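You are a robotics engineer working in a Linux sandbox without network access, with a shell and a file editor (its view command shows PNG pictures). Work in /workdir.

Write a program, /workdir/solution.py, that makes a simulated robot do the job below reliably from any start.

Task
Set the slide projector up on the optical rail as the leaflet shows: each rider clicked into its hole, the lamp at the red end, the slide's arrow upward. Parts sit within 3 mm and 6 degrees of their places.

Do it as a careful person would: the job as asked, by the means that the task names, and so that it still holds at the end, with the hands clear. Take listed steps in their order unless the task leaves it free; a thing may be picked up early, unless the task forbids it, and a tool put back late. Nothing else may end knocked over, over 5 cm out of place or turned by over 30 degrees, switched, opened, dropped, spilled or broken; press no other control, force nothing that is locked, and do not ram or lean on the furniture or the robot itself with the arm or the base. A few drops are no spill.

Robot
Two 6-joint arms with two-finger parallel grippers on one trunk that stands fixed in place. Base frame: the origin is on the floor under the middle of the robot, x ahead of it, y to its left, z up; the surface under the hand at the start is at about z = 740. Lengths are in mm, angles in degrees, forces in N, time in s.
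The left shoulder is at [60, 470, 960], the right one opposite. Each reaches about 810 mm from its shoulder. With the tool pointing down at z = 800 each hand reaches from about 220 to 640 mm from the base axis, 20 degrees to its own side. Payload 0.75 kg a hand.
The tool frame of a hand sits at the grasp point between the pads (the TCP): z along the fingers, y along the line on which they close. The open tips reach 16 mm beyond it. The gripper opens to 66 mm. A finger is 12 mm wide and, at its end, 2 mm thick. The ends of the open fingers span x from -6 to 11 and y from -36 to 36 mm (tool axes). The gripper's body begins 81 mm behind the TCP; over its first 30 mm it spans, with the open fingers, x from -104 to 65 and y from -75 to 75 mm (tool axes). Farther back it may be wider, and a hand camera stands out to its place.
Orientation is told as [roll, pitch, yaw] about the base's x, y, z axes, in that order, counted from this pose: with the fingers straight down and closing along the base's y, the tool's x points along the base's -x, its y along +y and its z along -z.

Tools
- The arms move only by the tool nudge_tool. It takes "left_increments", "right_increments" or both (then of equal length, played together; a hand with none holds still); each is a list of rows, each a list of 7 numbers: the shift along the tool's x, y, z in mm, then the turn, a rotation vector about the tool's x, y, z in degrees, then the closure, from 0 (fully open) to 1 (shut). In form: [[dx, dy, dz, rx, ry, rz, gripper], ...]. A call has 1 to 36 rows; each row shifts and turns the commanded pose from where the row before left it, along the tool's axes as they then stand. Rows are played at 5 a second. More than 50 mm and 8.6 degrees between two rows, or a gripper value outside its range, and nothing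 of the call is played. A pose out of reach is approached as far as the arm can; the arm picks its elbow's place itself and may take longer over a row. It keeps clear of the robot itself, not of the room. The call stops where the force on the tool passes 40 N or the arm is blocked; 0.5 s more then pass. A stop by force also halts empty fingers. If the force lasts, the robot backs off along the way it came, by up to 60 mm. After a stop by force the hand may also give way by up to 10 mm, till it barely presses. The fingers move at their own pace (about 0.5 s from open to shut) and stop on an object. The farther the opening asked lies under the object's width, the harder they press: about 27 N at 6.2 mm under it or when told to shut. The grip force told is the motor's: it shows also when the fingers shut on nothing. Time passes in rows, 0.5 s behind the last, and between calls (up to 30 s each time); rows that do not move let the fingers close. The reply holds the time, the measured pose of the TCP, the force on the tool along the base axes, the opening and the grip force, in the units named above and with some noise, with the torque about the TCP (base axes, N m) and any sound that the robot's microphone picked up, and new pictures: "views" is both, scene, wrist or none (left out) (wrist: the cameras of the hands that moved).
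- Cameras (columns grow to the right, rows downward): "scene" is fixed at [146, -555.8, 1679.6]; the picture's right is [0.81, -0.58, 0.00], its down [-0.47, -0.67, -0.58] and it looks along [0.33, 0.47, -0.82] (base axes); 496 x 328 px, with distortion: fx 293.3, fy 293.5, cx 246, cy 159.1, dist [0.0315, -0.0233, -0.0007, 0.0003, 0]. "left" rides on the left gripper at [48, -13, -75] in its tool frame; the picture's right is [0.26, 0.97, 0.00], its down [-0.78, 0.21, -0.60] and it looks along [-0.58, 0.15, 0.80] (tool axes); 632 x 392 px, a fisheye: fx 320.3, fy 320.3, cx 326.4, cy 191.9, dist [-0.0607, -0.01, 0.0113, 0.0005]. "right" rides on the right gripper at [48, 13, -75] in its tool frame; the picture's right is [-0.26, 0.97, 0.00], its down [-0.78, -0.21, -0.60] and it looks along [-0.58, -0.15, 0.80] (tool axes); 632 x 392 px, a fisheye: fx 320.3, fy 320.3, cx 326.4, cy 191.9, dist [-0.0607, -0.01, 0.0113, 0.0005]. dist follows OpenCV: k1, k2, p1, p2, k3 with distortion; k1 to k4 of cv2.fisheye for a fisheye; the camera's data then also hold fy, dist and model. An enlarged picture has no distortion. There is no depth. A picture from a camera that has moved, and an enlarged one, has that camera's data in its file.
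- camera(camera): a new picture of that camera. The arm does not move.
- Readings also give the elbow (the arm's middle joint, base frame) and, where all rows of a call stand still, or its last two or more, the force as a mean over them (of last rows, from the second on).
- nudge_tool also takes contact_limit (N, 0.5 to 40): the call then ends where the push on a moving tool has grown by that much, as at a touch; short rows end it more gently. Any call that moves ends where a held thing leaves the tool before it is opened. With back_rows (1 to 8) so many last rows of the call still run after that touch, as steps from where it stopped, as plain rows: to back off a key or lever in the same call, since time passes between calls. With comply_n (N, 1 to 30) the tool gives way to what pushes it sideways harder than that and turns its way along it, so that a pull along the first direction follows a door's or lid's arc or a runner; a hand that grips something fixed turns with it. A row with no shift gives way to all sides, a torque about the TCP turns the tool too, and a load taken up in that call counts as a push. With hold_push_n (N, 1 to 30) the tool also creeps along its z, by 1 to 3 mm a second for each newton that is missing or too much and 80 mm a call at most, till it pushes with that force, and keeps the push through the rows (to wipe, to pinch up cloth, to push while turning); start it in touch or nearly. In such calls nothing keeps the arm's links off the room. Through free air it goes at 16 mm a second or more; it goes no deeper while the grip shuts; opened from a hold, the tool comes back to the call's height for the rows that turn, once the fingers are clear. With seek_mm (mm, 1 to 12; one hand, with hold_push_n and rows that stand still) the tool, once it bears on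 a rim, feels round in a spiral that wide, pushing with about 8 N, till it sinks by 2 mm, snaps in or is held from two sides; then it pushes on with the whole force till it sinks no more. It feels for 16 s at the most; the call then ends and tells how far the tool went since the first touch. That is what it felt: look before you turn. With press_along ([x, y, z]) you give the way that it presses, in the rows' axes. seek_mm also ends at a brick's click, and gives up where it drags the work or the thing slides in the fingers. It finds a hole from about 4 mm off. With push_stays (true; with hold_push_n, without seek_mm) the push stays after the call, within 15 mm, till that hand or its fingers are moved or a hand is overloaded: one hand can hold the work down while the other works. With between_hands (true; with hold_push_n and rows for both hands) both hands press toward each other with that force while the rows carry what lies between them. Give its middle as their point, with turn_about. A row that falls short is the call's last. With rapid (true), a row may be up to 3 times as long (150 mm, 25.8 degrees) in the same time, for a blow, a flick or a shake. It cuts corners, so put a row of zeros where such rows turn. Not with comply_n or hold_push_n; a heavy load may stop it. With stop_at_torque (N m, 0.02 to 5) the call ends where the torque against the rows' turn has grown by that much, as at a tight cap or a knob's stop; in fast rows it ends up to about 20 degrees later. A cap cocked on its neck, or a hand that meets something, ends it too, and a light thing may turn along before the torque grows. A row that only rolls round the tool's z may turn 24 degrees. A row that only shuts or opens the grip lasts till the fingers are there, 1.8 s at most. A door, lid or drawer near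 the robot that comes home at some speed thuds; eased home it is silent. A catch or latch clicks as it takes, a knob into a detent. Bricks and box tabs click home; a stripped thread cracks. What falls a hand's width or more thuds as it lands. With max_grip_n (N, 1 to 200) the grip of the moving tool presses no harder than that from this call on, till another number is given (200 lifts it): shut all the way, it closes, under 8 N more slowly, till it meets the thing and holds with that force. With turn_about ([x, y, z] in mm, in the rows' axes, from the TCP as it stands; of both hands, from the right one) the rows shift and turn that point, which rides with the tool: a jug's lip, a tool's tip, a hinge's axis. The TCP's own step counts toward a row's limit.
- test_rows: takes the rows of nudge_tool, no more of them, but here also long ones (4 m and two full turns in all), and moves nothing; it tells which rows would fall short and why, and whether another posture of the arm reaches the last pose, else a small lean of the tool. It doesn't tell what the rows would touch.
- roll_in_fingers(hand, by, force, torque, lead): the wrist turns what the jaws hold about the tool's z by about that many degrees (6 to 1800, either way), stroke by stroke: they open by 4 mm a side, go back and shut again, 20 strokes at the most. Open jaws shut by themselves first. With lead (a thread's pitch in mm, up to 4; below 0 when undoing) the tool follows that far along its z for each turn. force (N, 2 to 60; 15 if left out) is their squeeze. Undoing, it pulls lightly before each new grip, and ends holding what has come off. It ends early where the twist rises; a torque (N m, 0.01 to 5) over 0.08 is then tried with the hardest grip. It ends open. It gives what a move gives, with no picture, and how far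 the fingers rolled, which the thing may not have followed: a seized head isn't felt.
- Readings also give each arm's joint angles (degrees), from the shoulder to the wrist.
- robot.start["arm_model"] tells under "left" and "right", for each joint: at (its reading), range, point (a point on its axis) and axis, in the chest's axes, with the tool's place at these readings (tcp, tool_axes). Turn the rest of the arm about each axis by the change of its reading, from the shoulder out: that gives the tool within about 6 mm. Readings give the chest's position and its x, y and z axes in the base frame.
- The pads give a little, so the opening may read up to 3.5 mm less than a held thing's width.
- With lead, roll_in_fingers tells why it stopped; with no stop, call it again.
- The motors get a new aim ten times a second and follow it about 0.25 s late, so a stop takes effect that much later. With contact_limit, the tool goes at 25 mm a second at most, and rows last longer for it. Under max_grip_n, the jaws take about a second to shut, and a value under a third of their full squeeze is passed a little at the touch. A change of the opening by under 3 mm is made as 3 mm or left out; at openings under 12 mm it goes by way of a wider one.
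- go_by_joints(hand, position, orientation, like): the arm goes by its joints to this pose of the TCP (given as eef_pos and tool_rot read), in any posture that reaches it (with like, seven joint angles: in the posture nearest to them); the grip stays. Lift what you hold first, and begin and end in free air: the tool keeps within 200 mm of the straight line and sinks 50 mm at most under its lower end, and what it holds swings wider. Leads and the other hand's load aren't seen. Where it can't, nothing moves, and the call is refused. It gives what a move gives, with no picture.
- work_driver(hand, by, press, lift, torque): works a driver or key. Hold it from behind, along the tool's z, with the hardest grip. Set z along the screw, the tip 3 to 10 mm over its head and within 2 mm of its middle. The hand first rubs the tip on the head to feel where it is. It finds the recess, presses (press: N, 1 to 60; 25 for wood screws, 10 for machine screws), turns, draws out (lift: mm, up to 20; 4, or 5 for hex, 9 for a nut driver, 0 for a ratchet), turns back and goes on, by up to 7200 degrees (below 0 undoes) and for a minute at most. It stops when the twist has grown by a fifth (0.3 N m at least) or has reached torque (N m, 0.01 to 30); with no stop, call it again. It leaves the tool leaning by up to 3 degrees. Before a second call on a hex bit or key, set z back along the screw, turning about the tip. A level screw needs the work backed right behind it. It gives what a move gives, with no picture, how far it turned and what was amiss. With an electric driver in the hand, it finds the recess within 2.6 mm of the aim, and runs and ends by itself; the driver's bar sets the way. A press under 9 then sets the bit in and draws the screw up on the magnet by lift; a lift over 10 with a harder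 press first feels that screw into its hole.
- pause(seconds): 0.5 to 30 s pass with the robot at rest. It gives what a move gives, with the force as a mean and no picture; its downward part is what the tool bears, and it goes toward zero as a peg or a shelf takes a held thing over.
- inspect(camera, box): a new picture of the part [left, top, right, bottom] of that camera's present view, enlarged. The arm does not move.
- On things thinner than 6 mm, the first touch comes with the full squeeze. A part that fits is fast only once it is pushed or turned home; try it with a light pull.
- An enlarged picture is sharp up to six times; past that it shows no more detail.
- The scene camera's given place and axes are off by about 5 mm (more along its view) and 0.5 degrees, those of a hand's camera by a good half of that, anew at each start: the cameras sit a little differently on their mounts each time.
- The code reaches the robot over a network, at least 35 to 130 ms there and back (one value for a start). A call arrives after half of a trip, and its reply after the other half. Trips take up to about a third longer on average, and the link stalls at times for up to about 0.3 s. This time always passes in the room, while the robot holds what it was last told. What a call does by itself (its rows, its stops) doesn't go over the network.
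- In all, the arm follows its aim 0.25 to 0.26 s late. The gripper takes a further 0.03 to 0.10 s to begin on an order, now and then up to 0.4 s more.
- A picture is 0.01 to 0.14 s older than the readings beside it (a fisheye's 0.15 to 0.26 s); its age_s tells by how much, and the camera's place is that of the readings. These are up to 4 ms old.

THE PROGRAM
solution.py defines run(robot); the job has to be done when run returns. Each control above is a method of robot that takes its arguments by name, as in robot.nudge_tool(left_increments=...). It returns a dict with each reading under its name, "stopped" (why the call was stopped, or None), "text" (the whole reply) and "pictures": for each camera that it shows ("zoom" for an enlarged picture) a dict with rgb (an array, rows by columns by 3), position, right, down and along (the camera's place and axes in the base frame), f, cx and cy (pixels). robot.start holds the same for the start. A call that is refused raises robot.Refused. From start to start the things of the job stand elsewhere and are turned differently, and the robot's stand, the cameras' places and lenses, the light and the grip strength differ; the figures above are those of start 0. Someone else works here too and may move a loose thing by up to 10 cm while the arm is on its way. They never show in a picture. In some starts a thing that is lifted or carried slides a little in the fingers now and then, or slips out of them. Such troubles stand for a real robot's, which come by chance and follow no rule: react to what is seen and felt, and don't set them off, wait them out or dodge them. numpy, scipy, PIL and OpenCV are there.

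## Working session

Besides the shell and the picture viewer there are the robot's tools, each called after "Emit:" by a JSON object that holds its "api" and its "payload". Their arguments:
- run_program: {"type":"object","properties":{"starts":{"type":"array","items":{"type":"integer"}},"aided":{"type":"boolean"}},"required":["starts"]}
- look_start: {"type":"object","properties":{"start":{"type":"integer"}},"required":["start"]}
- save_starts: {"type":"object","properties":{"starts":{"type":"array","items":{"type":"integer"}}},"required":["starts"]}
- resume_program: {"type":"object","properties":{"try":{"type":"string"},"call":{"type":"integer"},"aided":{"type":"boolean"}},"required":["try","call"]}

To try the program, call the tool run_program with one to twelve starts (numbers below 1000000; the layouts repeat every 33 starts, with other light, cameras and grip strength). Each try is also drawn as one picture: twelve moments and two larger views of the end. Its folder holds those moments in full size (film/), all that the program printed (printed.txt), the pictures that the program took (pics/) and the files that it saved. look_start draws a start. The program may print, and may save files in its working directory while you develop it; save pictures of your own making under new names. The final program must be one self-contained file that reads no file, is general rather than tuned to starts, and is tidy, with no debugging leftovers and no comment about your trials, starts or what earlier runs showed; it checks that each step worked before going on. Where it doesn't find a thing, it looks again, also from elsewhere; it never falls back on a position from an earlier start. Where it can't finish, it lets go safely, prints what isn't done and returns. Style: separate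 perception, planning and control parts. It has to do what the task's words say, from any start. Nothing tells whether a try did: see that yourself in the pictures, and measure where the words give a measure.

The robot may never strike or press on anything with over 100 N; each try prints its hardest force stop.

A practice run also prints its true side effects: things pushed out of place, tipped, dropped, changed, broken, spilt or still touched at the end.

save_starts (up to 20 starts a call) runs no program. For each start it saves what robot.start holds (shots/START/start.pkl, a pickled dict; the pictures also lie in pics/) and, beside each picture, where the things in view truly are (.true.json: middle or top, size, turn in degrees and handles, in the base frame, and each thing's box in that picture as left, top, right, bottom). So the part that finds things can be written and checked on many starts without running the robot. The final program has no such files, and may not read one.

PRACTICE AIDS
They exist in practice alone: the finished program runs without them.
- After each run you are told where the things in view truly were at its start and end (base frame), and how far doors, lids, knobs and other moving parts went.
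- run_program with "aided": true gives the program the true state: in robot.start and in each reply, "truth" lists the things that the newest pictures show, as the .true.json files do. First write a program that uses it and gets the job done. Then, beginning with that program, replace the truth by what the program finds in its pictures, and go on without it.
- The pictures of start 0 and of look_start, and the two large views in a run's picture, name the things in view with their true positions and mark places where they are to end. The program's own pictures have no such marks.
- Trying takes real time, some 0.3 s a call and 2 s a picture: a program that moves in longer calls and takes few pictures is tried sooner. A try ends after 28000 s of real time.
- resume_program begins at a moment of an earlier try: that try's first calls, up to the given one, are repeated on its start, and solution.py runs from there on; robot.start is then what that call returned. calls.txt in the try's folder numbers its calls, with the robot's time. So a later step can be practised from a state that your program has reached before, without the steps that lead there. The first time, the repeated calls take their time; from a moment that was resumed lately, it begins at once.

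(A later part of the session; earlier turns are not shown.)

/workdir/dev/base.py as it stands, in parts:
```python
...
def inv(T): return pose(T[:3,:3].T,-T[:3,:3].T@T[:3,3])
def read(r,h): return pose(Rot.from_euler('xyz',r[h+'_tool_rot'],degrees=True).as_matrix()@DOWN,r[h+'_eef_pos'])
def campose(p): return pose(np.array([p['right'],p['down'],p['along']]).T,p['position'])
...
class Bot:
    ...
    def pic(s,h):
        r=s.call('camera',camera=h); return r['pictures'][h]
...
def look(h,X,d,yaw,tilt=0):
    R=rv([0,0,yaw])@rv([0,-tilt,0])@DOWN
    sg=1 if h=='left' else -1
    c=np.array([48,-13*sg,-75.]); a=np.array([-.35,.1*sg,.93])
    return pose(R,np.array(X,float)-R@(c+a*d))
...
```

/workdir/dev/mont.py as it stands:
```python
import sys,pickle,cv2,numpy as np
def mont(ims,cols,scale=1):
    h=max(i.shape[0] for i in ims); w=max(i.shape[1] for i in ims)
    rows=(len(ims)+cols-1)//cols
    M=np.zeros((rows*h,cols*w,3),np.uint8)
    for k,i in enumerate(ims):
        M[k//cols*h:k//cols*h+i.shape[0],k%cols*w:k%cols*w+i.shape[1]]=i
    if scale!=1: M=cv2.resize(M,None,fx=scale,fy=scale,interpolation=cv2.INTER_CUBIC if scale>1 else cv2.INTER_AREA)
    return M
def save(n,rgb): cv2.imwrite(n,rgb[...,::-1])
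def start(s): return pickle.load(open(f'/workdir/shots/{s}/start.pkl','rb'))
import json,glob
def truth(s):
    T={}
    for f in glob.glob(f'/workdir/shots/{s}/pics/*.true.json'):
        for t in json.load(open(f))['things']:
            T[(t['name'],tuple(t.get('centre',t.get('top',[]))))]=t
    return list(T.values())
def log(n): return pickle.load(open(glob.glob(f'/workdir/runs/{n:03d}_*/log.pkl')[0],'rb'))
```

```bash
cd /workdir/dev; python3 -c "
from mont import *; from base import *
L=log(6); h='right'
B=look(h,[400,-30,770],190,60,15); q0=ik(h,B); print(q0)
S=L[-96:]
D=[.3,.6,1,1.5,2.5,2.2,1.9,1.6,1.3,1,.5,0,-1,-.7,-.4,0]
print(np.array(D)); print(ik(h,read(L[-97][2],h))-q0)
for j in range(6):
    Q=np.array([ik(h,read(l[2],h))-q0 for l in S[j*16:j*16+16]])
    print(j,Q[:,j],np.ptp(Q,axis=0))
print([(l[2]['right_grip_width'],l[2]['left_grip_width']) for l in L[:30] if l[0]=='nudge_tool'])
Z=[l[2]['pictures']['zoom']['rgb'] for l in L if l[0]=='inspect']
P=[list(l[2]['pictures'].values())[0]['rgb'] for l in L if l[0]=='camera']
g=lambda a:(255*(a/255)**.6).astype(np.uint8)
save('../tmp/a.png',g(np.vstack([mont(Z[:3],3),mont([P[0],P[2],P[4]],3),mont([P[5],P[7],P[9]],3)])))
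for l in L:
  if l[0]=='inspect': p=l[2]['pictures']['zoom']; print(p['f'],p['cx'],p['cy'])
"
```

```text
[ 51.45  28.31  89.4    2.99  47.48 -10.29]
[ 0.3  0.6  1.   1.5  2.5  2.2  1.9  1.6  1.3  1.   0.5  0.  -1.  -0.7 -0.4  0. ]
[-0.06 -0.38  0.41  0.24 -0.1  -0.03]
0 [ 0.08  0.42  0.76  1.36  2.44  2.22  2.05  1.6   1.3   0.95  0.5  -0.03 -1.02 -0.85 -0.68 -0.27] [3.46 0.32 0.52 0.16 0.45 0.57]
1 [0.07 0.11 0.69 1.01 2.24 2.21 2.26 2.23 2.26 2.25 1.75 1.16 0.25 0.26 0.24 0.22] [0.22 2.19 0.2  0.35 0.61 0.41]
2 [ 0.06  0.41  0.66  1.27  2.34  2.36  2.27  1.75  1.6   1.23  0.98  0.52 -0.57 -0.65 -0.54 -0.34] [0.06 0.11 3.02 0.31 0.49 0.48]
3 [ 0.04  0.72  1.1   1.36  2.49  2.55  2.16  2.16  1.75  1.33  0.91  0.2  -0.66 -0.65 -0.63 -0.2 ] [0.09 0.08 0.31 3.21 0.46 0.64]
4 [-0.1   0.04  0.78  0.87  2.05  2.16  2.17  1.66  1.66  1.29  0.87  0.23 -0.77 -0.99 -0.53 -0.35] [0.07 0.12 0.18 0.32 3.16 0.26]
5 [ 0.22  0.73  0.73  1.5   2.07  2.08  2.08  1.87  1.87  1.06  0.4   0.34 -0.57 -0.72 -0.69 -0.17] [0.09 0.06 0.16 0.29 0.69 2.8 ]
[(65.9, 65.9), (65.9, 65.9), (49.9, 65.9), (33.0, 65.9), (17.0, 65.9), (0.0, 65.9), (65.6, 65.9), (65.6, 65.9), (65.6, 65.9), (65.6, 49.9), (65.6, 33.0), (65.6, 17.0), (65.6, 0.0), (65.6, 65.6)]
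406.6 319.4 260.9
406.6 319.4 260.9
406.6 319.4 260.9
406.6 319.4 260.9
406.6 319.4 260.9
406.6 319.4 260.9
```

View /workdir/tmp/a.png

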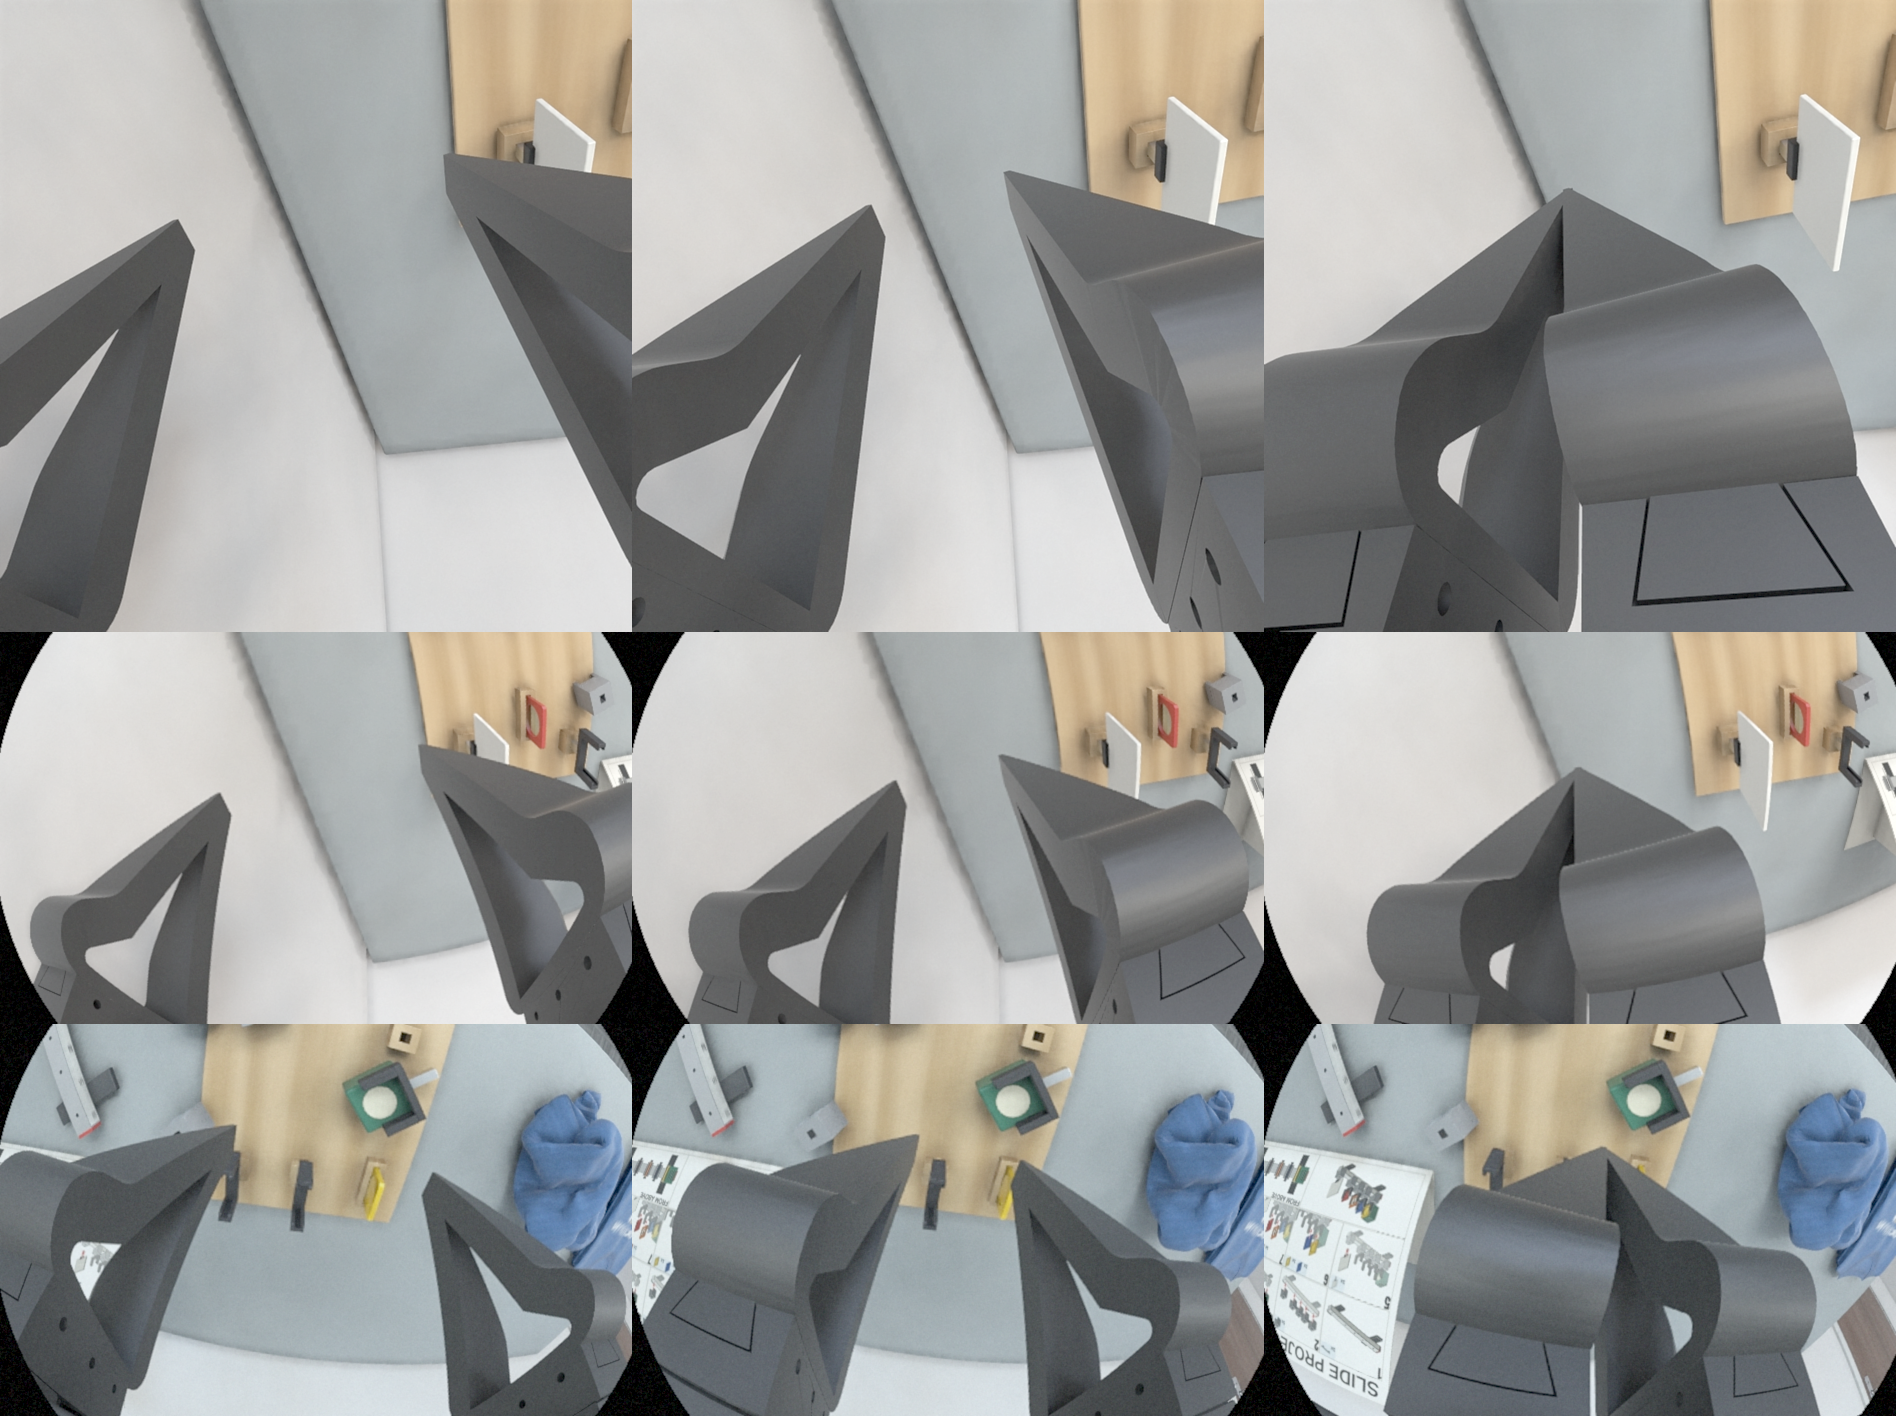

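```bash
cd /workdir; mkdir -p src; cat > build.sh <<'E'
#!/bin/bash
cd /workdir; python3 - <<'P'
import glob
open('dev/sol.py','w').write('\n\n'.join(open(f).read().rstrip()+'\n' for f in sorted(glob.glob('src/*.py'))))
P
E
chmod +x build.sh
cat > src/00_head.py <<'E'
"""Builds the slide projector on the optical rail with two soft arms."""
import itertools
from functools import cached_property

import cv2
import numpy as np
from scipy.spatial.transform import Rotation

# =============================================================================
# Geometry (mm and degrees; a pose is a 4 x 4 matrix)
# =============================================================================

EX, EY, EZ = np.eye(3)
DOWN = np.diag([-1.0, 1.0, -1.0])


def turn(vector):
    """Rotation matrix of a rotation vector."""
    return cv2.Rodrigues(np.radians(np.asarray(vector, float)))[0]


def turn_of(matrix):
    """Rotation vector of a rotation matrix or a pose."""
    return Rotation.from_matrix(matrix[:3, :3]).as_rotvec(degrees=True)


def pose(rotation=None, position=(0, 0, 0)):
    result = np.eye(4)
    if rotation is not None:
        result[:3, :3] = rotation
    result[:3, 3] = position
    return result


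def shift(x=0.0, y=0.0, z=0.0):
    return pose(None, (x, y, z))


def spin(x=0.0, y=0.0, z=0.0):
    return pose(turn((x, y, z)))


def inverse(frame):
    return pose(frame[:3, :3].T, -frame[:3, :3].T @ frame[:3, 3])


def apply(frame, points):
    return np.asarray(points, float) @ frame[:3, :3].T + frame[:3, 3]


def step_pose(step):
    """Pose of a step: three shifts, then a rotation vector."""
    return pose(turn(step[3:]), step[:3])


def step_between(start, end):
    """The step, in the axes of start, that leads to end."""
    relative = inverse(start) @ end
    return np.r_[relative[:3, 3], turn_of(relative)]


def blend(start, end, share):
    return start @ step_pose(share * step_between(start, end))


def length(vectors):
    return np.linalg.norm(vectors, axis=-1)


def unit(vectors):
    vectors = np.asarray(vectors, float)
    return vectors / np.maximum(length(vectors), 1e-9)[..., None]


def dot(a, b):
    return (a * b).sum(-1)


def angle_between(a, b):
    return np.degrees(np.arccos(np.clip(dot(unit(a), unit(b)), -1, 1)))


def heading(vector):
    return np.degrees(np.arctan2(vector[1], vector[0]))


def wrap(angle):
    return (angle + 180) % 360 - 180


def swing(a, b):
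    """The smallest rotation that takes direction a to direction b."""
    return turn(unit(np.cross(a, b)) * angle_between(a, b))
E
cat > src/10_shape.py <<'E'
# =============================================================================
# Shapes: the kit's parts as boxes, with sample points on their edges
# =============================================================================

class Shape:
    """A rigid body made of boxes (x0, x1, y0, y1, z0, z1, bevel, colour).

    Edge samples are rows of: point, tangent, the normals of the two faces that
    meet there, the bevel and the length of edge that the sample stands for.
    """

    def __init__(self, boxes, marks=(), spacing=4.0):
        self.low = np.array([box[0:6:2] for box in boxes], float).reshape(-1, 3)
        self.high = np.array([box[1:6:2] for box in boxes], float).reshape(-1, 3)
        self.colours = [box[7] for box in boxes]
        rows = [row for index, box in enumerate(boxes) for row in self._box_edges(index, box[6], spacing)]
        self.edges = np.array(rows + [row for mark in marks for row in mark], float)

    def _colour_at(self, point):
        inside = np.flatnonzero(((point > self.low) & (point < self.high)).all(1))
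        return self.colours[inside[0]] if len(inside) else None

    def _box_edges(self, index, bevel, spacing):
        middle, half = (self.low[index] + self.high[index]) / 2, (self.high[index] - self.low[index]) / 2
        for axis, sign1, sign2 in itertools.product(range(3), (-1, 1), (-1, 1)):
            along, normal1, normal2 = np.roll(np.eye(3), -axis, 0) * [[1], [sign1], [sign2]]
            span = 2 * (half[axis] - bevel) - 1.5
            if span < 1:
                continue
            count = max(1, round(span / spacing))
            for offset in (np.arange(count) + 0.5) * span / count - span / 2:
                point = middle + half * (normal1 + normal2) + offset * along
                beside = [self._colour_at(point + 0.1 * way)
                          for way in (normal1 - normal2, normal2 - normal1, normal1 + normal2)]
                if not any(beside):
                    yield [*point, *along, *normal1, *normal2, bevel, span / count]
                elif self.colours[index] not in beside and not (beside[0] and beside[1]):
                    free = normal2 if beside[0] else normal1
                    yield [*point, *along, *free, *free, 0, span / count]

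    @cached_property
    def corners(self):
        picks = np.array(list(itertools.product((0, 1), repeat=3)))
        return self.low[:, None] + picks * (self.high - self.low)[:, None]

    @cached_property
    def middle(self):
        return (self.low.min(0) + self.high.max(0)) / 2

    @cached_property
    def radius(self):
        return length(self.corners - self.middle).max()

    def hides(self, eye, points):
        """Which points lie behind a box, seen from the eye (all in the shape's frame)."""
        rays = (points - eye)[:, None] + 1e-9
        near, far = (self.low - eye) / rays, (self.high - eye) / rays
        enter, leave = np.minimum(near, far).max(2), np.maximum(near, far).min(2)
        return ((enter < leave) & (enter < 1) & (leave > 0)).any(1)

    def distance(self, points):
        """Distance of points from the shape; negative inside."""
        beyond = np.maximum(self.low - points[:, None], points[:, None] - self.high)
        return (length(np.maximum(beyond, 0)) + np.minimum(beyond.max(2), 0)).min(1)

    def outline(self, eye):
        """Points, tangents and lengths of the edge samples that show from the eye."""
        point, along, normal1, normal2 = (self.edges[:, i:i + 3] for i in (0, 3, 6, 9))
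        bevel = self.edges[:, 12:13]
        sight = unit(eye - point)
        facing = np.sort([dot(sight, normal1), dot(sight, normal2)], axis=0)
        shows = (facing[1] > 0.03) & ((facing[0] < 0.03) | (facing[0] > 0.1))
        shows[shows] = ~self.hides(eye, (point + 0.15 * (normal1 + normal2) + 0.5 * sight)[shows])
        rim = unit(np.cross(along, sight))
        rim *= np.sign(dot(rim, normal1 + normal2))[:, None]
        outward = np.where(facing[0, :, None] < 0.03, rim, unit(normal1 + normal2))
        point = point + bevel * (outward - normal1 - normal2)
        return point[shows], along[shows], self.edges[shows, 13]


def ring(centre, normal, radius, count=12):
    """Edge samples on a circle that is drawn on a face."""
    normal = np.asarray(normal, float)
    spokes = [turn(normal * 360 * i / count) @ np.roll(normal, 1) for i in range(count)]
    return [[*(centre + radius * spoke), *np.cross(normal, spoke), *normal, *normal, 0, 3 * radius / count]
            for spoke in spokes]


def line(start, end, normal, count):
    """Edge samples on a straight line that is drawn on a face."""
    run = np.subtract(end, start)
    return [[*(start + run * (i + 0.5) / count), *unit(run), *normal, *normal, 0, 0.8 * length(run) / count]
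            for i in range(count)]
E
cat > src/20_picture.py <<'E'
# =============================================================================
# Perception: pictures, and shapes fitted to their edges
# =============================================================================

class Picture:
    """A camera picture. All poses that go with it are told in the camera's frame."""

    DIRECTIONS = 12

    def __init__(self, data):
        self.rgb = np.asarray(data["rgb"])
        self.size = np.array(self.rgb.shape[1::-1])
        self.focal = float(data["f"])
        self.centre = np.array([data["cx"], data["cy"]], float)
        self.fisheye = np.asarray(data["dist"], float) if data.get("model") == "fisheye" else None
        self.usable = np.zeros(self.rgb.shape[:2], np.uint8)
        self.usable[3:-3, 3:-3] = 1
        if self.fisheye is not None:
            rows, columns = np.indices(self.usable.shape)
            self.usable[np.hypot(columns - self.centre[0], rows - self.centre[1]) > 0.97 * self.focal] = 0

    def _bend(self, angle):
        return angle * np.polyval([*self.fisheye[::-1], 1], angle ** 2)

    def project(self, points):
        points = np.asarray(points, float)
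        if self.fisheye is None:
            scale = 1 / np.maximum(points[..., 2], 1.0)
        else:
            aside = np.maximum(length(points[..., :2]), 1e-9)
            scale = self._bend(np.minimum(np.arctan2(aside, points[..., 2]), 1.6)) / aside
        return self.centre + self.focal * points[..., :2] * scale[..., None]

    def rays(self, pixels):
        flat = (np.asarray(pixels, float) - self.centre) / self.focal
        aside = np.maximum(length(flat), 1e-9)[..., None]
        angle = np.arctan(aside)
        if self.fisheye is not None:
            for _ in range(8):
                angle = angle + aside - self._bend(angle)
        return np.concatenate([flat / aside * np.sin(angle), np.cos(angle)], -1)

    def sees(self, pixels):
        spots = np.clip(np.rint(pixels), 0, self.size - 1).astype(int)
        return self.usable[spots[..., 1], spots[..., 0]] > 0

    def cover(self, points, margin):
        """Takes the convex outline of these points out of the usable area."""
        hull = cv2.convexHull(np.clip(self.project(points), -2e4, 2e4).astype(np.int32))
        cv2.fillConvexPoly(self.usable, hull, 0)
        cv2.polylines(self.usable, [hull], True, 0, max(1, round(2 * np.radians(margin) * self.focal)))

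    @cached_property
    def tones(self):
        """Log brightness and two colour contrasts, in which edges are measured."""
        mix = np.array([[0.3, 0.5, 0.2], [1.2, -1.2, 0], [0.5, 0.5, -1.0]], np.float32)
        return cv2.GaussianBlur(np.log(self.rgb.astype(np.float32) + 25) @ mix.T, (0, 0), 0.7)

    @cached_property
    def edge_maps(self):
        """For each edge direction, how near each pixel lies to such an edge (half size)."""
        smooth = cv2.GaussianBlur(self.tones, (0, 0), 0.8 if self.fisheye is not None else 1.3)
        gx, gy = (cv2.Sobel(smooth, cv2.CV_32F, *order) / 8 for order in ((1, 0), (0, 1)))
        xx, yy, xy = dot(gx, gx), dot(gy, gy), dot(gx, gy)
        strength, angle = np.sqrt(np.hypot(xx - yy, 2 * xy)), np.arctan2(2 * xy, xx - yy) / 2
        rows, columns = np.indices(angle.shape, np.float32)
        across = [cv2.remap(strength, columns + k * np.cos(angle), rows + k * np.sin(angle), cv2.INTER_LINEAR)
                  for k in (-1, 1, -4, 4)]
        ridge = np.maximum(strength - np.minimum(*across[2:]) - np.median(strength), 0)
        ridge = ridge / (ridge + 0.008) * (strength >= np.maximum(*across[:2])) * self.usable
        maps = []
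        for index in range(self.DIRECTIONS):
            aligned = ridge * np.clip(2 * np.cos(angle - np.float32(np.pi * index / self.DIRECTIONS)) ** 24, 0, 1)
            thick = cv2.dilate(aligned, np.ones((3, 3), np.uint8))
            maps.append(cv2.GaussianBlur(thick, (0, 0), 1.3)[::2, ::2])
        return np.array(maps)

    def crossings(self, pixels, normals, spans, reach):
        """Offsets and weights of the edges that cross each sample's normal."""
        offsets = np.arange(-reach - 5, reach + 6, dtype=float)
        tangents = normals[:, ::-1] * [-1, 1] * np.clip(spans, 2, 24)[:, None]
        grid = (pixels[:, None, None] + offsets[:, None] * normals[:, None, None]
                + np.linspace(-0.45, 0.45, 7)[:, None, None] * tangents[:, None, None]).astype(np.float32)
        profile = cv2.remap(self.tones, grid.reshape(len(pixels), -1, 2), None, cv2.INTER_LINEAR,
                            borderMode=cv2.BORDER_REPLICATE).reshape(*grid.shape[:3], 3).mean(1)
        slope = (profile[:, 5:-3] - profile[:, 3:-5]) / 2 - (profile[:, 8:] - profile[:, :-8]) / 16
        strength = length(slope) * (dot(slope, profile[:, 5:-3] - profile[:, 3:-5]) > 0)
        strength = np.minimum(strength, length(profile[:, 5:-3] - profile[:, 3:-5]) / 2)
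        before, here, after = strength[:, :-2], strength[:, 1:-1], strength[:, 2:]
        places = offsets[5:-5] + 0.5 * (after - before) / np.maximum(2 * here - before - after, 1e-6)
        peaks = np.maximum(here - 1.5 * np.median(here), 0) * ((here > before) & (here >= after))
        peaks *= self.sees(grid[:, 3, 5:-5])
        best = np.argsort(-peaks, axis=1)[:, :4]
        peaks = np.take_along_axis(peaks, best, 1)
        weights = peaks / (peaks + 0.006) * np.sqrt(peaks / (peaks[:, :1] + 1e-9))
        return np.clip(np.take_along_axis(places, best, 1), -99, 99), weights


class Fit:
    """A shape's fitted pose, the share of its edges that were found there, and how sure the pose is."""

    def __init__(self, frame, support=0.0, count=0, information=None):
        self.frame, self.support, self.count = frame, support, count
        self.information = np.zeros((6, 6)) if information is None else information


def visible_edges(picture, shape, frame, others=()):
    """Points (shape's frame), pixels, normals and pixel lengths of the edge samples in view."""
    points, tangents, spans = shape.outline(inverse(frame)[:3, 3])
    seen = apply(frame, points)
    pixels = picture.project(seen)
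    run = picture.project(seen + 0.1 * tangents @ frame[:3, :3].T) - pixels
    keep = picture.sees(pixels) & (length(run) * length(seen) > 0.02 * picture.focal)
    for other, other_frame in others:
        back = inverse(other_frame)
        keep[keep] = ~other.hides(back[:3, 3], apply(back, 0.985 * seen[keep]))
    return points[keep], pixels[keep], unit(run[keep])[:, ::-1] * [1, -1], (10 * length(run) * spans)[keep]


def search_shape(picture, shape, frames, reach, others=(), keep=3):
    """Slides each pose over the picture by up to reach degrees; gives the best (score, pose) pairs."""
    span = int(np.radians(reach) * picture.focal / 2) + 1
    maps = np.pad(picture.edge_maps, ((0, 0), (span, span), (span, span)))
    windows = np.lib.stride_tricks.sliding_window_view(maps, (2 * span + 1,) * 2, (1, 2))
    found = []
    for frame in frames:
        points, pixels, normals, _ = visible_edges(picture, shape, frame, others)
        if len(points) < 10:
            continue
        spots = np.rint(pixels / 2).astype(int)
        directions = np.rint(np.arctan2(normals[:, 1], normals[:, 0]) / np.pi * picture.DIRECTIONS).astype(int)
        scores = windows[directions % picture.DIRECTIONS, spots[:, 1], spots[:, 0]].sum(0) / (len(points) + 10)
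        for _ in range(min(keep, 1 + 4 // len(frames))):
            row, column = np.unravel_index(scores.argmax(), scores.shape)
            found.append((float(scores[row, column]), frame, pixels.mean(0), 2.0 * (np.array([column, row]) - span)))
            scores[max(row - 2, 0):row + 3, max(column - 2, 0):column + 3] = 0
    found.sort(key=lambda entry: -entry[0])
    return [(score, pose(swing(*picture.rays([middle, middle + slide]))) @ frame)
            for score, frame, middle, slide in found[:keep]]


def fit_shape(pictures, shape, frame, spread, others=(), reach=3.0, expected=None):
    """Pulls a pose onto the pictures' edges, which lie up to reach mm away.

    spread tells how far the pose may lie from the expected one: six deviations
    or a covariance, for a step in the shape's axes.
    """
    expected = frame if expected is None else expected
    spread = np.asarray(spread, float)
    prior = np.linalg.inv(spread) if spread.ndim == 2 else np.diag(spread ** -2.0)
    result = Fit(frame)
    for width in (reach, reach / 2, reach / 4, 0.5, 0.0):
        tracks = []
        for picture in pictures:
            points, pixels, normals, spans = visible_edges(picture, shape, frame, others)
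            if len(points) >= 4:
                blur = max(0.6 + picture.focal / 2500, 0.5 * width * picture.focal / length(apply(frame, points)).mean())
                places, weights = picture.crossings(pixels, normals, spans, int(2.2 * blur) + 3)
                tracks.append((picture, points, normals, dot(pixels, normals)[:, None] + places, weights, blur))
        if not tracks:
            return result
        for _ in range(3):
            information, pull, support = np.zeros((6, 6)), np.zeros(6), []
            for picture, points, normals, places, weights, blur in tracks:
                probes = apply(frame, points[:, None] + 0.01 * np.vstack([np.zeros(3), np.eye(3)]))
                along = dot(picture.project(probes), normals[:, None])
                slope = (along[:, 1:] - along[:, :1]) / 0.01
                jacobian = np.hstack([slope, np.radians(np.cross(points, slope))])
                misses = places - along[:, :1]
                match = weights * np.exp(-0.5 * (misses / blur) ** 2)
                share = match / (match.sum(1, keepdims=True) + 0.2)
                information += (jacobian.T * share.sum(1)) @ jacobian / (2 * blur ** 2)
                pull += jacobian.T @ dot(share, misses) / (2 * blur ** 2)
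                support.append(1.2 * share.sum(1))
            frame = frame @ step_pose(np.linalg.solve(information + prior,
                                                      pull + prior @ step_between(frame, expected)))
        support = np.concatenate(support)
        result = Fit(frame, support.mean(), len(support), information)
    return result
E
cat > dev/viz.py <<'E'
from mont import *
from sol import *
import base
np.set_printoptions(precision=2,suppress=True,linewidth=170)
def draw(pic,items,scale=1,gamma=.75,others=(),crop=None):
    im=(255*(pic.rgb/255)**gamma).astype(np.uint8)
    im[pic.usable==0]=im[pic.usable==0]//2+np.array([40,0,40],np.uint8)
    im=cv2.resize(im,None,fx=scale,fy=scale,interpolation=cv2.INTER_CUBIC); allp=[]
    for k,(sh,T) in enumerate(items):
        _,px,n,sp=visible_edges(pic,sh,T,[i for j,i in enumerate(items) if j!=k and others=='all'])
        t=n[:,::-1]*[-1,1]*np.maximum(sp[:,None]*.2,.5); allp.append(px)
        for a,b in zip(px-t,px+t):
            cv2.line(im,tuple(np.rint(((a+.5)*scale-.5)*16).astype(int)),tuple(np.rint(((b+.5)*scale-.5)*16).astype(int)),[(255,0,0),(0,255,0),(0,255,255),(255,0,255),(255,255,0),(0,0,255)][k%6],1,cv2.LINE_AA,4)
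    if crop:
        c=np.clip((np.nan_to_num(allp[0].mean(0))*scale).astype(int)-crop//2,0,np.array(im.shape[1::-1])-crop); im=im[c[1]:c[1]+crop,c[0]:c[0]+crop]
    return im
E
./build.sh; cd dev; cat > t1.py <<'E'
from viz import *
L=log(5); Z=[l[2]['pictures']['zoom'] for l in L if l[0]=='inspect']
def frame_boxes(x,y,hx,hy,z0,z1,b,c):
    return [(-x,x,hy,y,z0,z1,b,c),(-x,x,-y,-hy,z0,z1,b,c),(hx,x,-hy,hy,z0,z1,b,c),(-x,-hx,-hy,hy,z0,z1,b,c)]
def pnp(k,P,U):
    z=Z[k]; U=631-(np.array(U,float)%632)
    K=np.array([[z['f'],0,z['cx']],[0,z['f'],z['cy']],[0,0,1]])
    ok,r,t=cv2.solvePnP(np.array(P,float),U,K,None,flags=cv2.SOLVEPNP_SQPNP)
    T=pose(cv2.Rodrigues(r)[0],t.ravel()); print(k,'res',abs(Picture(z).project(apply(T,P))-U).max()); return T
def hit(k,T,u,ax,v):
    d=T[:3,:3].T@Picture(Z[k]).rays(631-np.array(u,float)%632); o=inverse(T)[:3,3]; return o+d*(v-o[ax])/d[ax]
if __name__=='__main__':
  T=pnp(2,[(16,-22,38),(-16,-22,38),(16,22,38),(16,-22,0),(-16,22,38)],[(1573,222),(1390,146),(1755,61),(1594,440),(1580,8)])
  print('rider',[hit(2,T,u,2,38) for u in [(1524,107),(1571,73),(1632,93),(1586,130)]],[hit(2,T,u,0,16) for u in [(1584,346),(1588,381),(1620,352),(1622,404),(1738,228),(1590,426)]])
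  T=pnp(6,[(7,-30,76),(-7,-30,76),(7,30,76),(-7,30,76),(13,-13,0)],[(176,1528),(125,1488),(416,1352),(362,1314),(274,1707)])
  print('holder',[hit(6,T,u,0,7) for u in [(188,1659),(186,1643),(398,1484),(195,1516),(216,1520),(221,1615),(373,1485),(378,1380)]])
  T=pnp(10,[(34,30,32),(34,-30,32),(34,30,76),(34,-30,76),(20,30,32),(20,-30,32)],[(1091,222),(802,213),(1074,81),(822,71),(1083,260),(805,251)])
  print('lamp',[hit(10,T,u,0,34) for u in [(806,183),(854,184),(1043,190),(828,184)]],[hit(10,T,u,2,32) for u in [(834,346),(1037,352),(918,282),(965,283)]],[hit(10,T,u,0,5) for u in [(915,426),(965,427)]],[hit(10,T,u,0,20) for u in [(879,143),(1012,143),(945,93),(945,74)]],[hit(10,T,u,2,0) for u in [(920,439),(959,441)]])
  C=base.campose(Z[3]); R=pose(turn([0,0,-151]),[425,-17,740]); T=inverse(C)@R
  print('rail',[hit(3,T,u,2,34) for u in [(339,836),(367,839),(348,853),(334,898),(319,945),(296,1022),(233,1224)]],[hit(3,T,u,2,10) for u in [(291,861),(284,881),(404,880),(403,900),(176,1108),(146,1168),(371,1173),(362,1248)]])
  F=log(6); z=[l[2]['pictures']['zoom'] for l in F if l[0]=='inspect'][0]; M=inverse(base.read(F[1][2],'right'))@base.campose(z); p=Picture(z)
  for y,us in ((-33,[(178,220),(194,250),(161,285),(79,617),(124,590),(0,362)]),(33,[(444,155),(447,190),(477,217),(630,560),(600,242)]),(-16.5,[(239,205),(253,237),(229,271),(179,610),(212,580),(95,352)]),(16.5,[(372,173),(378,204),(397,237),(522,584),(524,605),(455,280)])):
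    d=p.rays(us)@M[:3,:3].T; print(y,(M[:3,3]+d*((y-M[1,3])/d[:,1:2]))[:,::2].round(1).tolist())
  Ms=[inverse(base.read(l[2],'right'))@base.campose(l[2]['pictures']['right']) for l in F[-96:]]; print(np.mean(Ms,0).round(4).tolist())
E
python3 t1.py | sed 's/array//g; s/  */ /g'
```

```text
2 res 2.8486336687913933
rider [([-5.7 , -5.24, 38. ]), ([-5.33, 5.44, 38. ]), ([ 5.62, 5.71, 38. ]), ([ 5.41, -5.14, 38. ])] [([ 16. , -22.22, 17.81]), ([ 16. , -22.12, 11.5 ]), ([ 16. , -14.83, 10.65]), ([ 16. , -15.36, 1.3 ]), ([16. , 16.74, 10.25]), ([ 16. , -22.64, 3.65])]
6 res 5.2133127606049925
holder [([ 7. , -30.2 , 34.82]), ([ 7. , -30.3 , 40.89]), ([ 7. , 30.09, 33.7 ]), ([ 7. , -26. , 76.85]), ([ 7. , -21.58, 71.33]), ([ 7. , -21.6 , 40.46]), ([ 7. , 21.22, 41.56]), ([ 7. , 19.37, 75.89])]
10 res 3.6164280699415485
lamp [([ 34. , -30.05, 39.64]), ([ 34. , -19.98, 39.8 ]), ([34. , 20.35, 39.89]), ([ 34. , -25.43, 39.56])] [([-13.58, -24.5 , 32. ]), ([-14.05, 23.68, 32. ]), ([11.64, -5.49, 32. ]), ([11.75, 4.89, 32. ])] [([ 5. , -4.94, 2.54]), ([5. , 5.07, 2.54])] [([ 20. , -16.31, 65.84]), ([20. , 16.27, 67.47]), ([20. , -0.42, 84.71]), ([20. , -0.49, 92.18])] [([ 4.78, -3.86, 0. ]), ([4.3, 3.9, 0. ])]
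rail [([-135.43, -10.35, 34. ]), ([-137.2 , 18.08, 34. ]), ([-112.32, 3.97, 34. ]), ([-53.42, 4.4 , 34. ]), ([-4.67, 4.48, 34. ]), ([55.83, 5.57, 34. ]), ([153.38, 6.12, 34. ])] [([-112.26, -56.46, 10. ]), ([-83.1 , -54.03, 10. ]), ([-112.51, 60.25, 10. ]), ([-86.61, 62.04, 10. ]), ([116.83, -55.05, 10. ]), ([147.08, -56.01, 10. ]), ([114.45, 66.13, 10. ]), ([143.87, 66.63, 10. ])]
-33 [[7.6, 10.3], [-1.3, 10.1], [3.5, -9.0], [-8.2, -59.6], [-15.5, -55.1], [20.6, -42.6]]
33 [[0.5, 25.6], [-9.7, 25.6], [-1.9, -1.3], [-15.1, -56.7], [19.8, -41.5]]
-16.5 [[8.8, 8.0], [-0.2, 8.0], [5.4, -12.1], [-3.3, -60.9], [-9.8, -56.6], [23.3, -47.0]]
16.5 [[-64.4, 161.6], [-93.9, 173.7], [-3.6, 0.2], [18.0, -66.3], [15.9, -66.7], [31.3, -55.6]]
[[-0.2562, -0.7759, -0.5766, 47.5078], [0.9666, -0.2049, -0.1538, 12.7383], [0.0012, -0.5967, 0.8025, -73.6125], [0.0, 0.0, 0.0, 1.0]]
```

```bash
cd /workdir/dev; cat > t2.py <<'E'
from t1 import *
import time
def rider(leg=12,gap=15.3,hole=5.4,b=.5,ch=2):
    return Shape(frame_boxes(16,22,hole,hole,18,38,b,'g')+[(-16,16,-22,22,leg,18,b,'g'),(-16,16,gap,22,ch,leg,0,'g'),(-16,16,-22,-gap,ch,leg,0,'g')])
def slot(x,z0,z1,post,lip,top,g,b):
    B=[(x-7,x+7,-30,30,z0,z1,b,'k')]
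    for s in(-1,1):
        B.append((x-7,x+7,*sorted((s*post,s*30)),z1,76,b,'k'))
        for t in(-1,1): B.append((*sorted((x+t*g,x+t*7)),*sorted((s*lip,s*post)),z1,top,0,'k'))
    return B
def holder(z0=34,z1=41,post=25.4,lip=21,top=74,g=3.4,b=.7,s=13,sz=18):
    return Shape(slot(0,z0,z1,post,lip,top,g,b)+[(-5,5,-5,5,2.5,z0,0,'m'),(-s,s,-s,s,0,sz,.3,'w')])
def lamp(z0=34,z1=41,post=25.4,lip=20.5,top=75,g=3.4,b=.7,w=26,px=0,bb=2,r=16,wz=66,zb=34):
    return Shape(slot(27,z0,z1,post,lip,top,g,b)+[(px-5,px+5,-5,5,2.5,zb,0,'m'),(-20,20,-w,w,zb,92,bb,'gr')],[ring((20.2,0,wz),EX,r,24)])
def refine(make,views,steps=(2,1,.5,.25)):
    import inspect
    par={k:v.default for k,v in inspect.signature(make).parameters.items()}
    def ev(par,reach):
        sh=make(**par); F=[fit_shape([p],sh,T,[5,5,5,3,3,3],reach=reach) for p,T in views]
        return np.mean([f.support for f in F]),F
    for st in steps:
        best,F=ev(par,1.5); views=[(p,f.frame) for (p,_),f in zip(views,F)]
        for k in par:
            for sg in(1,-1):
                while True:
                    q=dict(par); q[k]+=sg*st
                    if q[k]<0 and k in('b','bb','ch'): break
                    s,F=ev(q,1.5)
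                    if s>best+.001: best,par=s,q; views=[(p,f.frame) for (p,_),f in zip(views,F)]
                    else: break
        print(round(best,3),{k:round(v,2) for k,v in par.items()},flush=True)
    return [draw(p,[(make(**par),T)],crop=470) for p,T in views]
def init(k,sh,W,n=1):
    p=Picture(Z[k]); T=inverse(base.campose(Z[k]))@W; t=time.time()
    fr=[pose(None,unit(T[:3,3])*d)@T@spin(z=a) for d in(-10,0,10) for a in(-5,0,5)]
    c=search_shape(p,sh,fr,7); t1=time.time()
    f=max((fit_shape([p],sh,T,[10,10,10,5,5,5]) for _,T in c),key=lambda f:f.support)
    print(k,c[0][0],f.support,f.count,step_between(T,f.frame),t1-t,time.time()-t1); return p,f.frame
if __name__=='__main__':
    ims=refine(rider,[init(k,rider(),pose(turn([0,0,-62]),[378,-188,740])) for k in(0,1,2)]+[init(5,rider(),pose(turn([0,0,-161]),[505,-295,749]))],(1,.5,.2))
    ims+=refine(holder,[init(k,holder(),pose(turn([0,0,-85]),[578,347,749])) for k in(12,13)]+[init(6,holder(),pose(turn([0,0,-92]),[572,-329,749]))],(1,.5,.2))
    W=pose(turn([0,0,137-90+180]),[451,409,776])@spin(y=-90)@shift(-7,0,-46)
    print(W)
    ims+=refine(lamp,[init(k,lamp(),W) for k in(9,10,11)],(2,1,.5,.2))
    save('../tmp/a.png',mont(ims,4))
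E
time python3 t2.py; python3 -c "
from viz import *
F=log(6)
for i,l in enumerate(F[:30]):
  if l[0]=='camera': h=l[1]['camera']; print(h,(inverse(base.read(F[i-1][2],h))@base.campose(l[2]['pictures'][h]))[:3,3])
F=log(5)
for i,l in enumerate(F):
  if l[0]=='camera': h=l[1]['camera']; print(h,(inverse(base.read(F[i-1][2],h))@base.campose(l[2]['pictures'][h]))[:3,3],end=' ')
"
```

```text
0 0.23490343987941742 0.6996201026950994 77 [ 5.18 -4.23 -2.88  0.44  2.76  0.15] 0.37233710289001465 0.030216455459594727
1 0.24801114201545715 0.9256761771489856 86 [28.73 -4.79 -0.22 -2.37 -1.56 -2.01] 0.3086366653442383 0.032052040100097656
2 0.2263035625219345 0.8971335496096713 89 [-2.4   6.47  7.95 -0.18  2.63  0.05] 0.32149362564086914 0.03286170959472656
5 0.3034457862377167 0.8739266546142607 74 [ 7.61  1.14 -2.91 -2.22 -2.69  0.74] 0.3031153678894043 0.029979705810546875
0.849 {'leg': 12, 'gap': 15.3, 'hole': 5.4, 'b': 0.5, 'ch': 2}
0.855 {'leg': 12, 'gap': 15.3, 'hole': 5.4, 'b': 0.0, 'ch': 2}
0.859 {'leg': 12.2, 'gap': 15.5, 'hole': 5.4, 'b': 0.0, 'ch': 2}
12 0.3157457411289215 0.8250274412122489 113 [ 4.89 -3.4  -0.09 -1.07 -2.37 -0.96] 0.34140825271606445 0.0571591854095459
13 0.3822135031223297 0.7464931870027959 168 [ 1.71  2.17  3.42  0.15 -1.71 -0.57] 0.36977124214172363 0.05513572692871094
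6 0.3126058876514435 0.7871405791126668 168 [-6.26 -5.95  2.82 -3.44  2.19  1.33] 0.28183960914611816 0.0446009635925293
0.852 {'z0': 35, 'z1': 42, 'post': 25.4, 'lip': 21, 'top': 74, 'g': 3.4, 'b': 0.7, 's': 14, 'sz': 18}
0.878 {'z0': 34.5, 'z1': 41.5, 'post': 25.4, 'lip': 21, 'top': 74.5, 'g': 3.4, 'b': 0.7, 's': 14, 'sz': 18}
0.882 {'z0': 34.3, 'z1': 41.7, 'post': 25.4, 'lip': 21, 'top': 74.5, 'g': 3.4, 'b': 0.7, 's': 14, 'sz': 18}
[[ -0.     0.73   0.68 419.63]
 [ -0.    -0.68   0.73 375.36]
 [  1.     0.     0.   769.  ]
 [  0.     0.     0.     1.  ]]
9 0.1870317906141281 0.4053313926688736 209 [  3.94  10.17 -27.54  -3.03  -5.1   -6.43] 0.3134641647338867 0.06967496871948242
10 0.14450332522392273 0.39041479413729296 202 [ 15.45  11.13 -13.3   -1.52  -1.37   0.07] 0.3333585262298584 0.04740285873413086
11 0.21761581301689148 0.4363002212675133 199 [-17.65  10.19 -13.99  -1.28  -3.38   0.79] 0.2979896068572998 0.0468292236328125
0.44 {'z0': 34, 'z1': 45, 'post': 29.4, 'lip': 20.5, 'top': 77, 'g': 3.4, 'b': 0.7, 'w': 26, 'px': 0, 'bb': 0, 'r': 16, 'wz': 68, 'zb': 34}
0.449 {'z0': 34, 'z1': 45, 'post': 27.4, 'lip': 20.5, 'top': 77, 'g': 4.4, 'b': 0.7, 'w': 26, 'px': 0, 'bb': 0, 'r': 16, 'wz': 68, 'zb': 34}
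0.45 {'z0': 34, 'z1': 44.5, 'post': 27.4, 'lip': 20.5, 'top': 77, 'g': 4.4, 'b': 0.7, 'w': 26, 'px': 0, 'bb': 0, 'r': 16.5, 'wz': 68, 'zb': 34}
0.454 {'z0': 34, 'z1': 44.5, 'post': 27.4, 'lip': 20.5, 'top': 77, 'g': 4.4, 'b': 0.7, 'w': 26.2, 'px': 0, 'bb': 0, 'r': 16.5, 'wz': 68, 'zb': 34}
right [ 47.63  12.83 -73.59]
right [ 47.69  12.8  -73.49]
right [ 47.49  12.93 -73.47]
right [ 47.55  12.62 -73.66]
right [ 47.55  12.75 -73.54]
left [ 48.15 -12.88 -75.27]
left [ 48.25 -12.81 -75.2 ]
left [ 48.28 -12.84 -75.39]
left [ 48.38 -13.01 -75.51]
left [ 48.38 -13.11 -75.61]
right [ 47.35  12.86 -73.52] right [ 47.78  12.89 -73.12] right [ 47.68  13.05 -73.23] right [ 47.66  12.86 -73.58] right [ 48.13  12.92 -73.33] right [ 47.81  12.73 -73.54] right [ 47.54  12.6  -73.44] right [ 47.52  13.04 -73.27] right [ 47.54  12.73 -73.61] left [ 48.49 -13.11 -75.02] left [ 48.46 -12.87 -75.27] left [ 48.33 -12.82 -75.2 ] left [ 47.89 -13.04 -75.24] left [ 48.23 -13.01 -75.59] left [ 48.53 -12.74 -75.23] left [ 48.58 -12.98 -75.27] 
real	0m16.155s
user	0m16.246s
sys	0m0.136s
```

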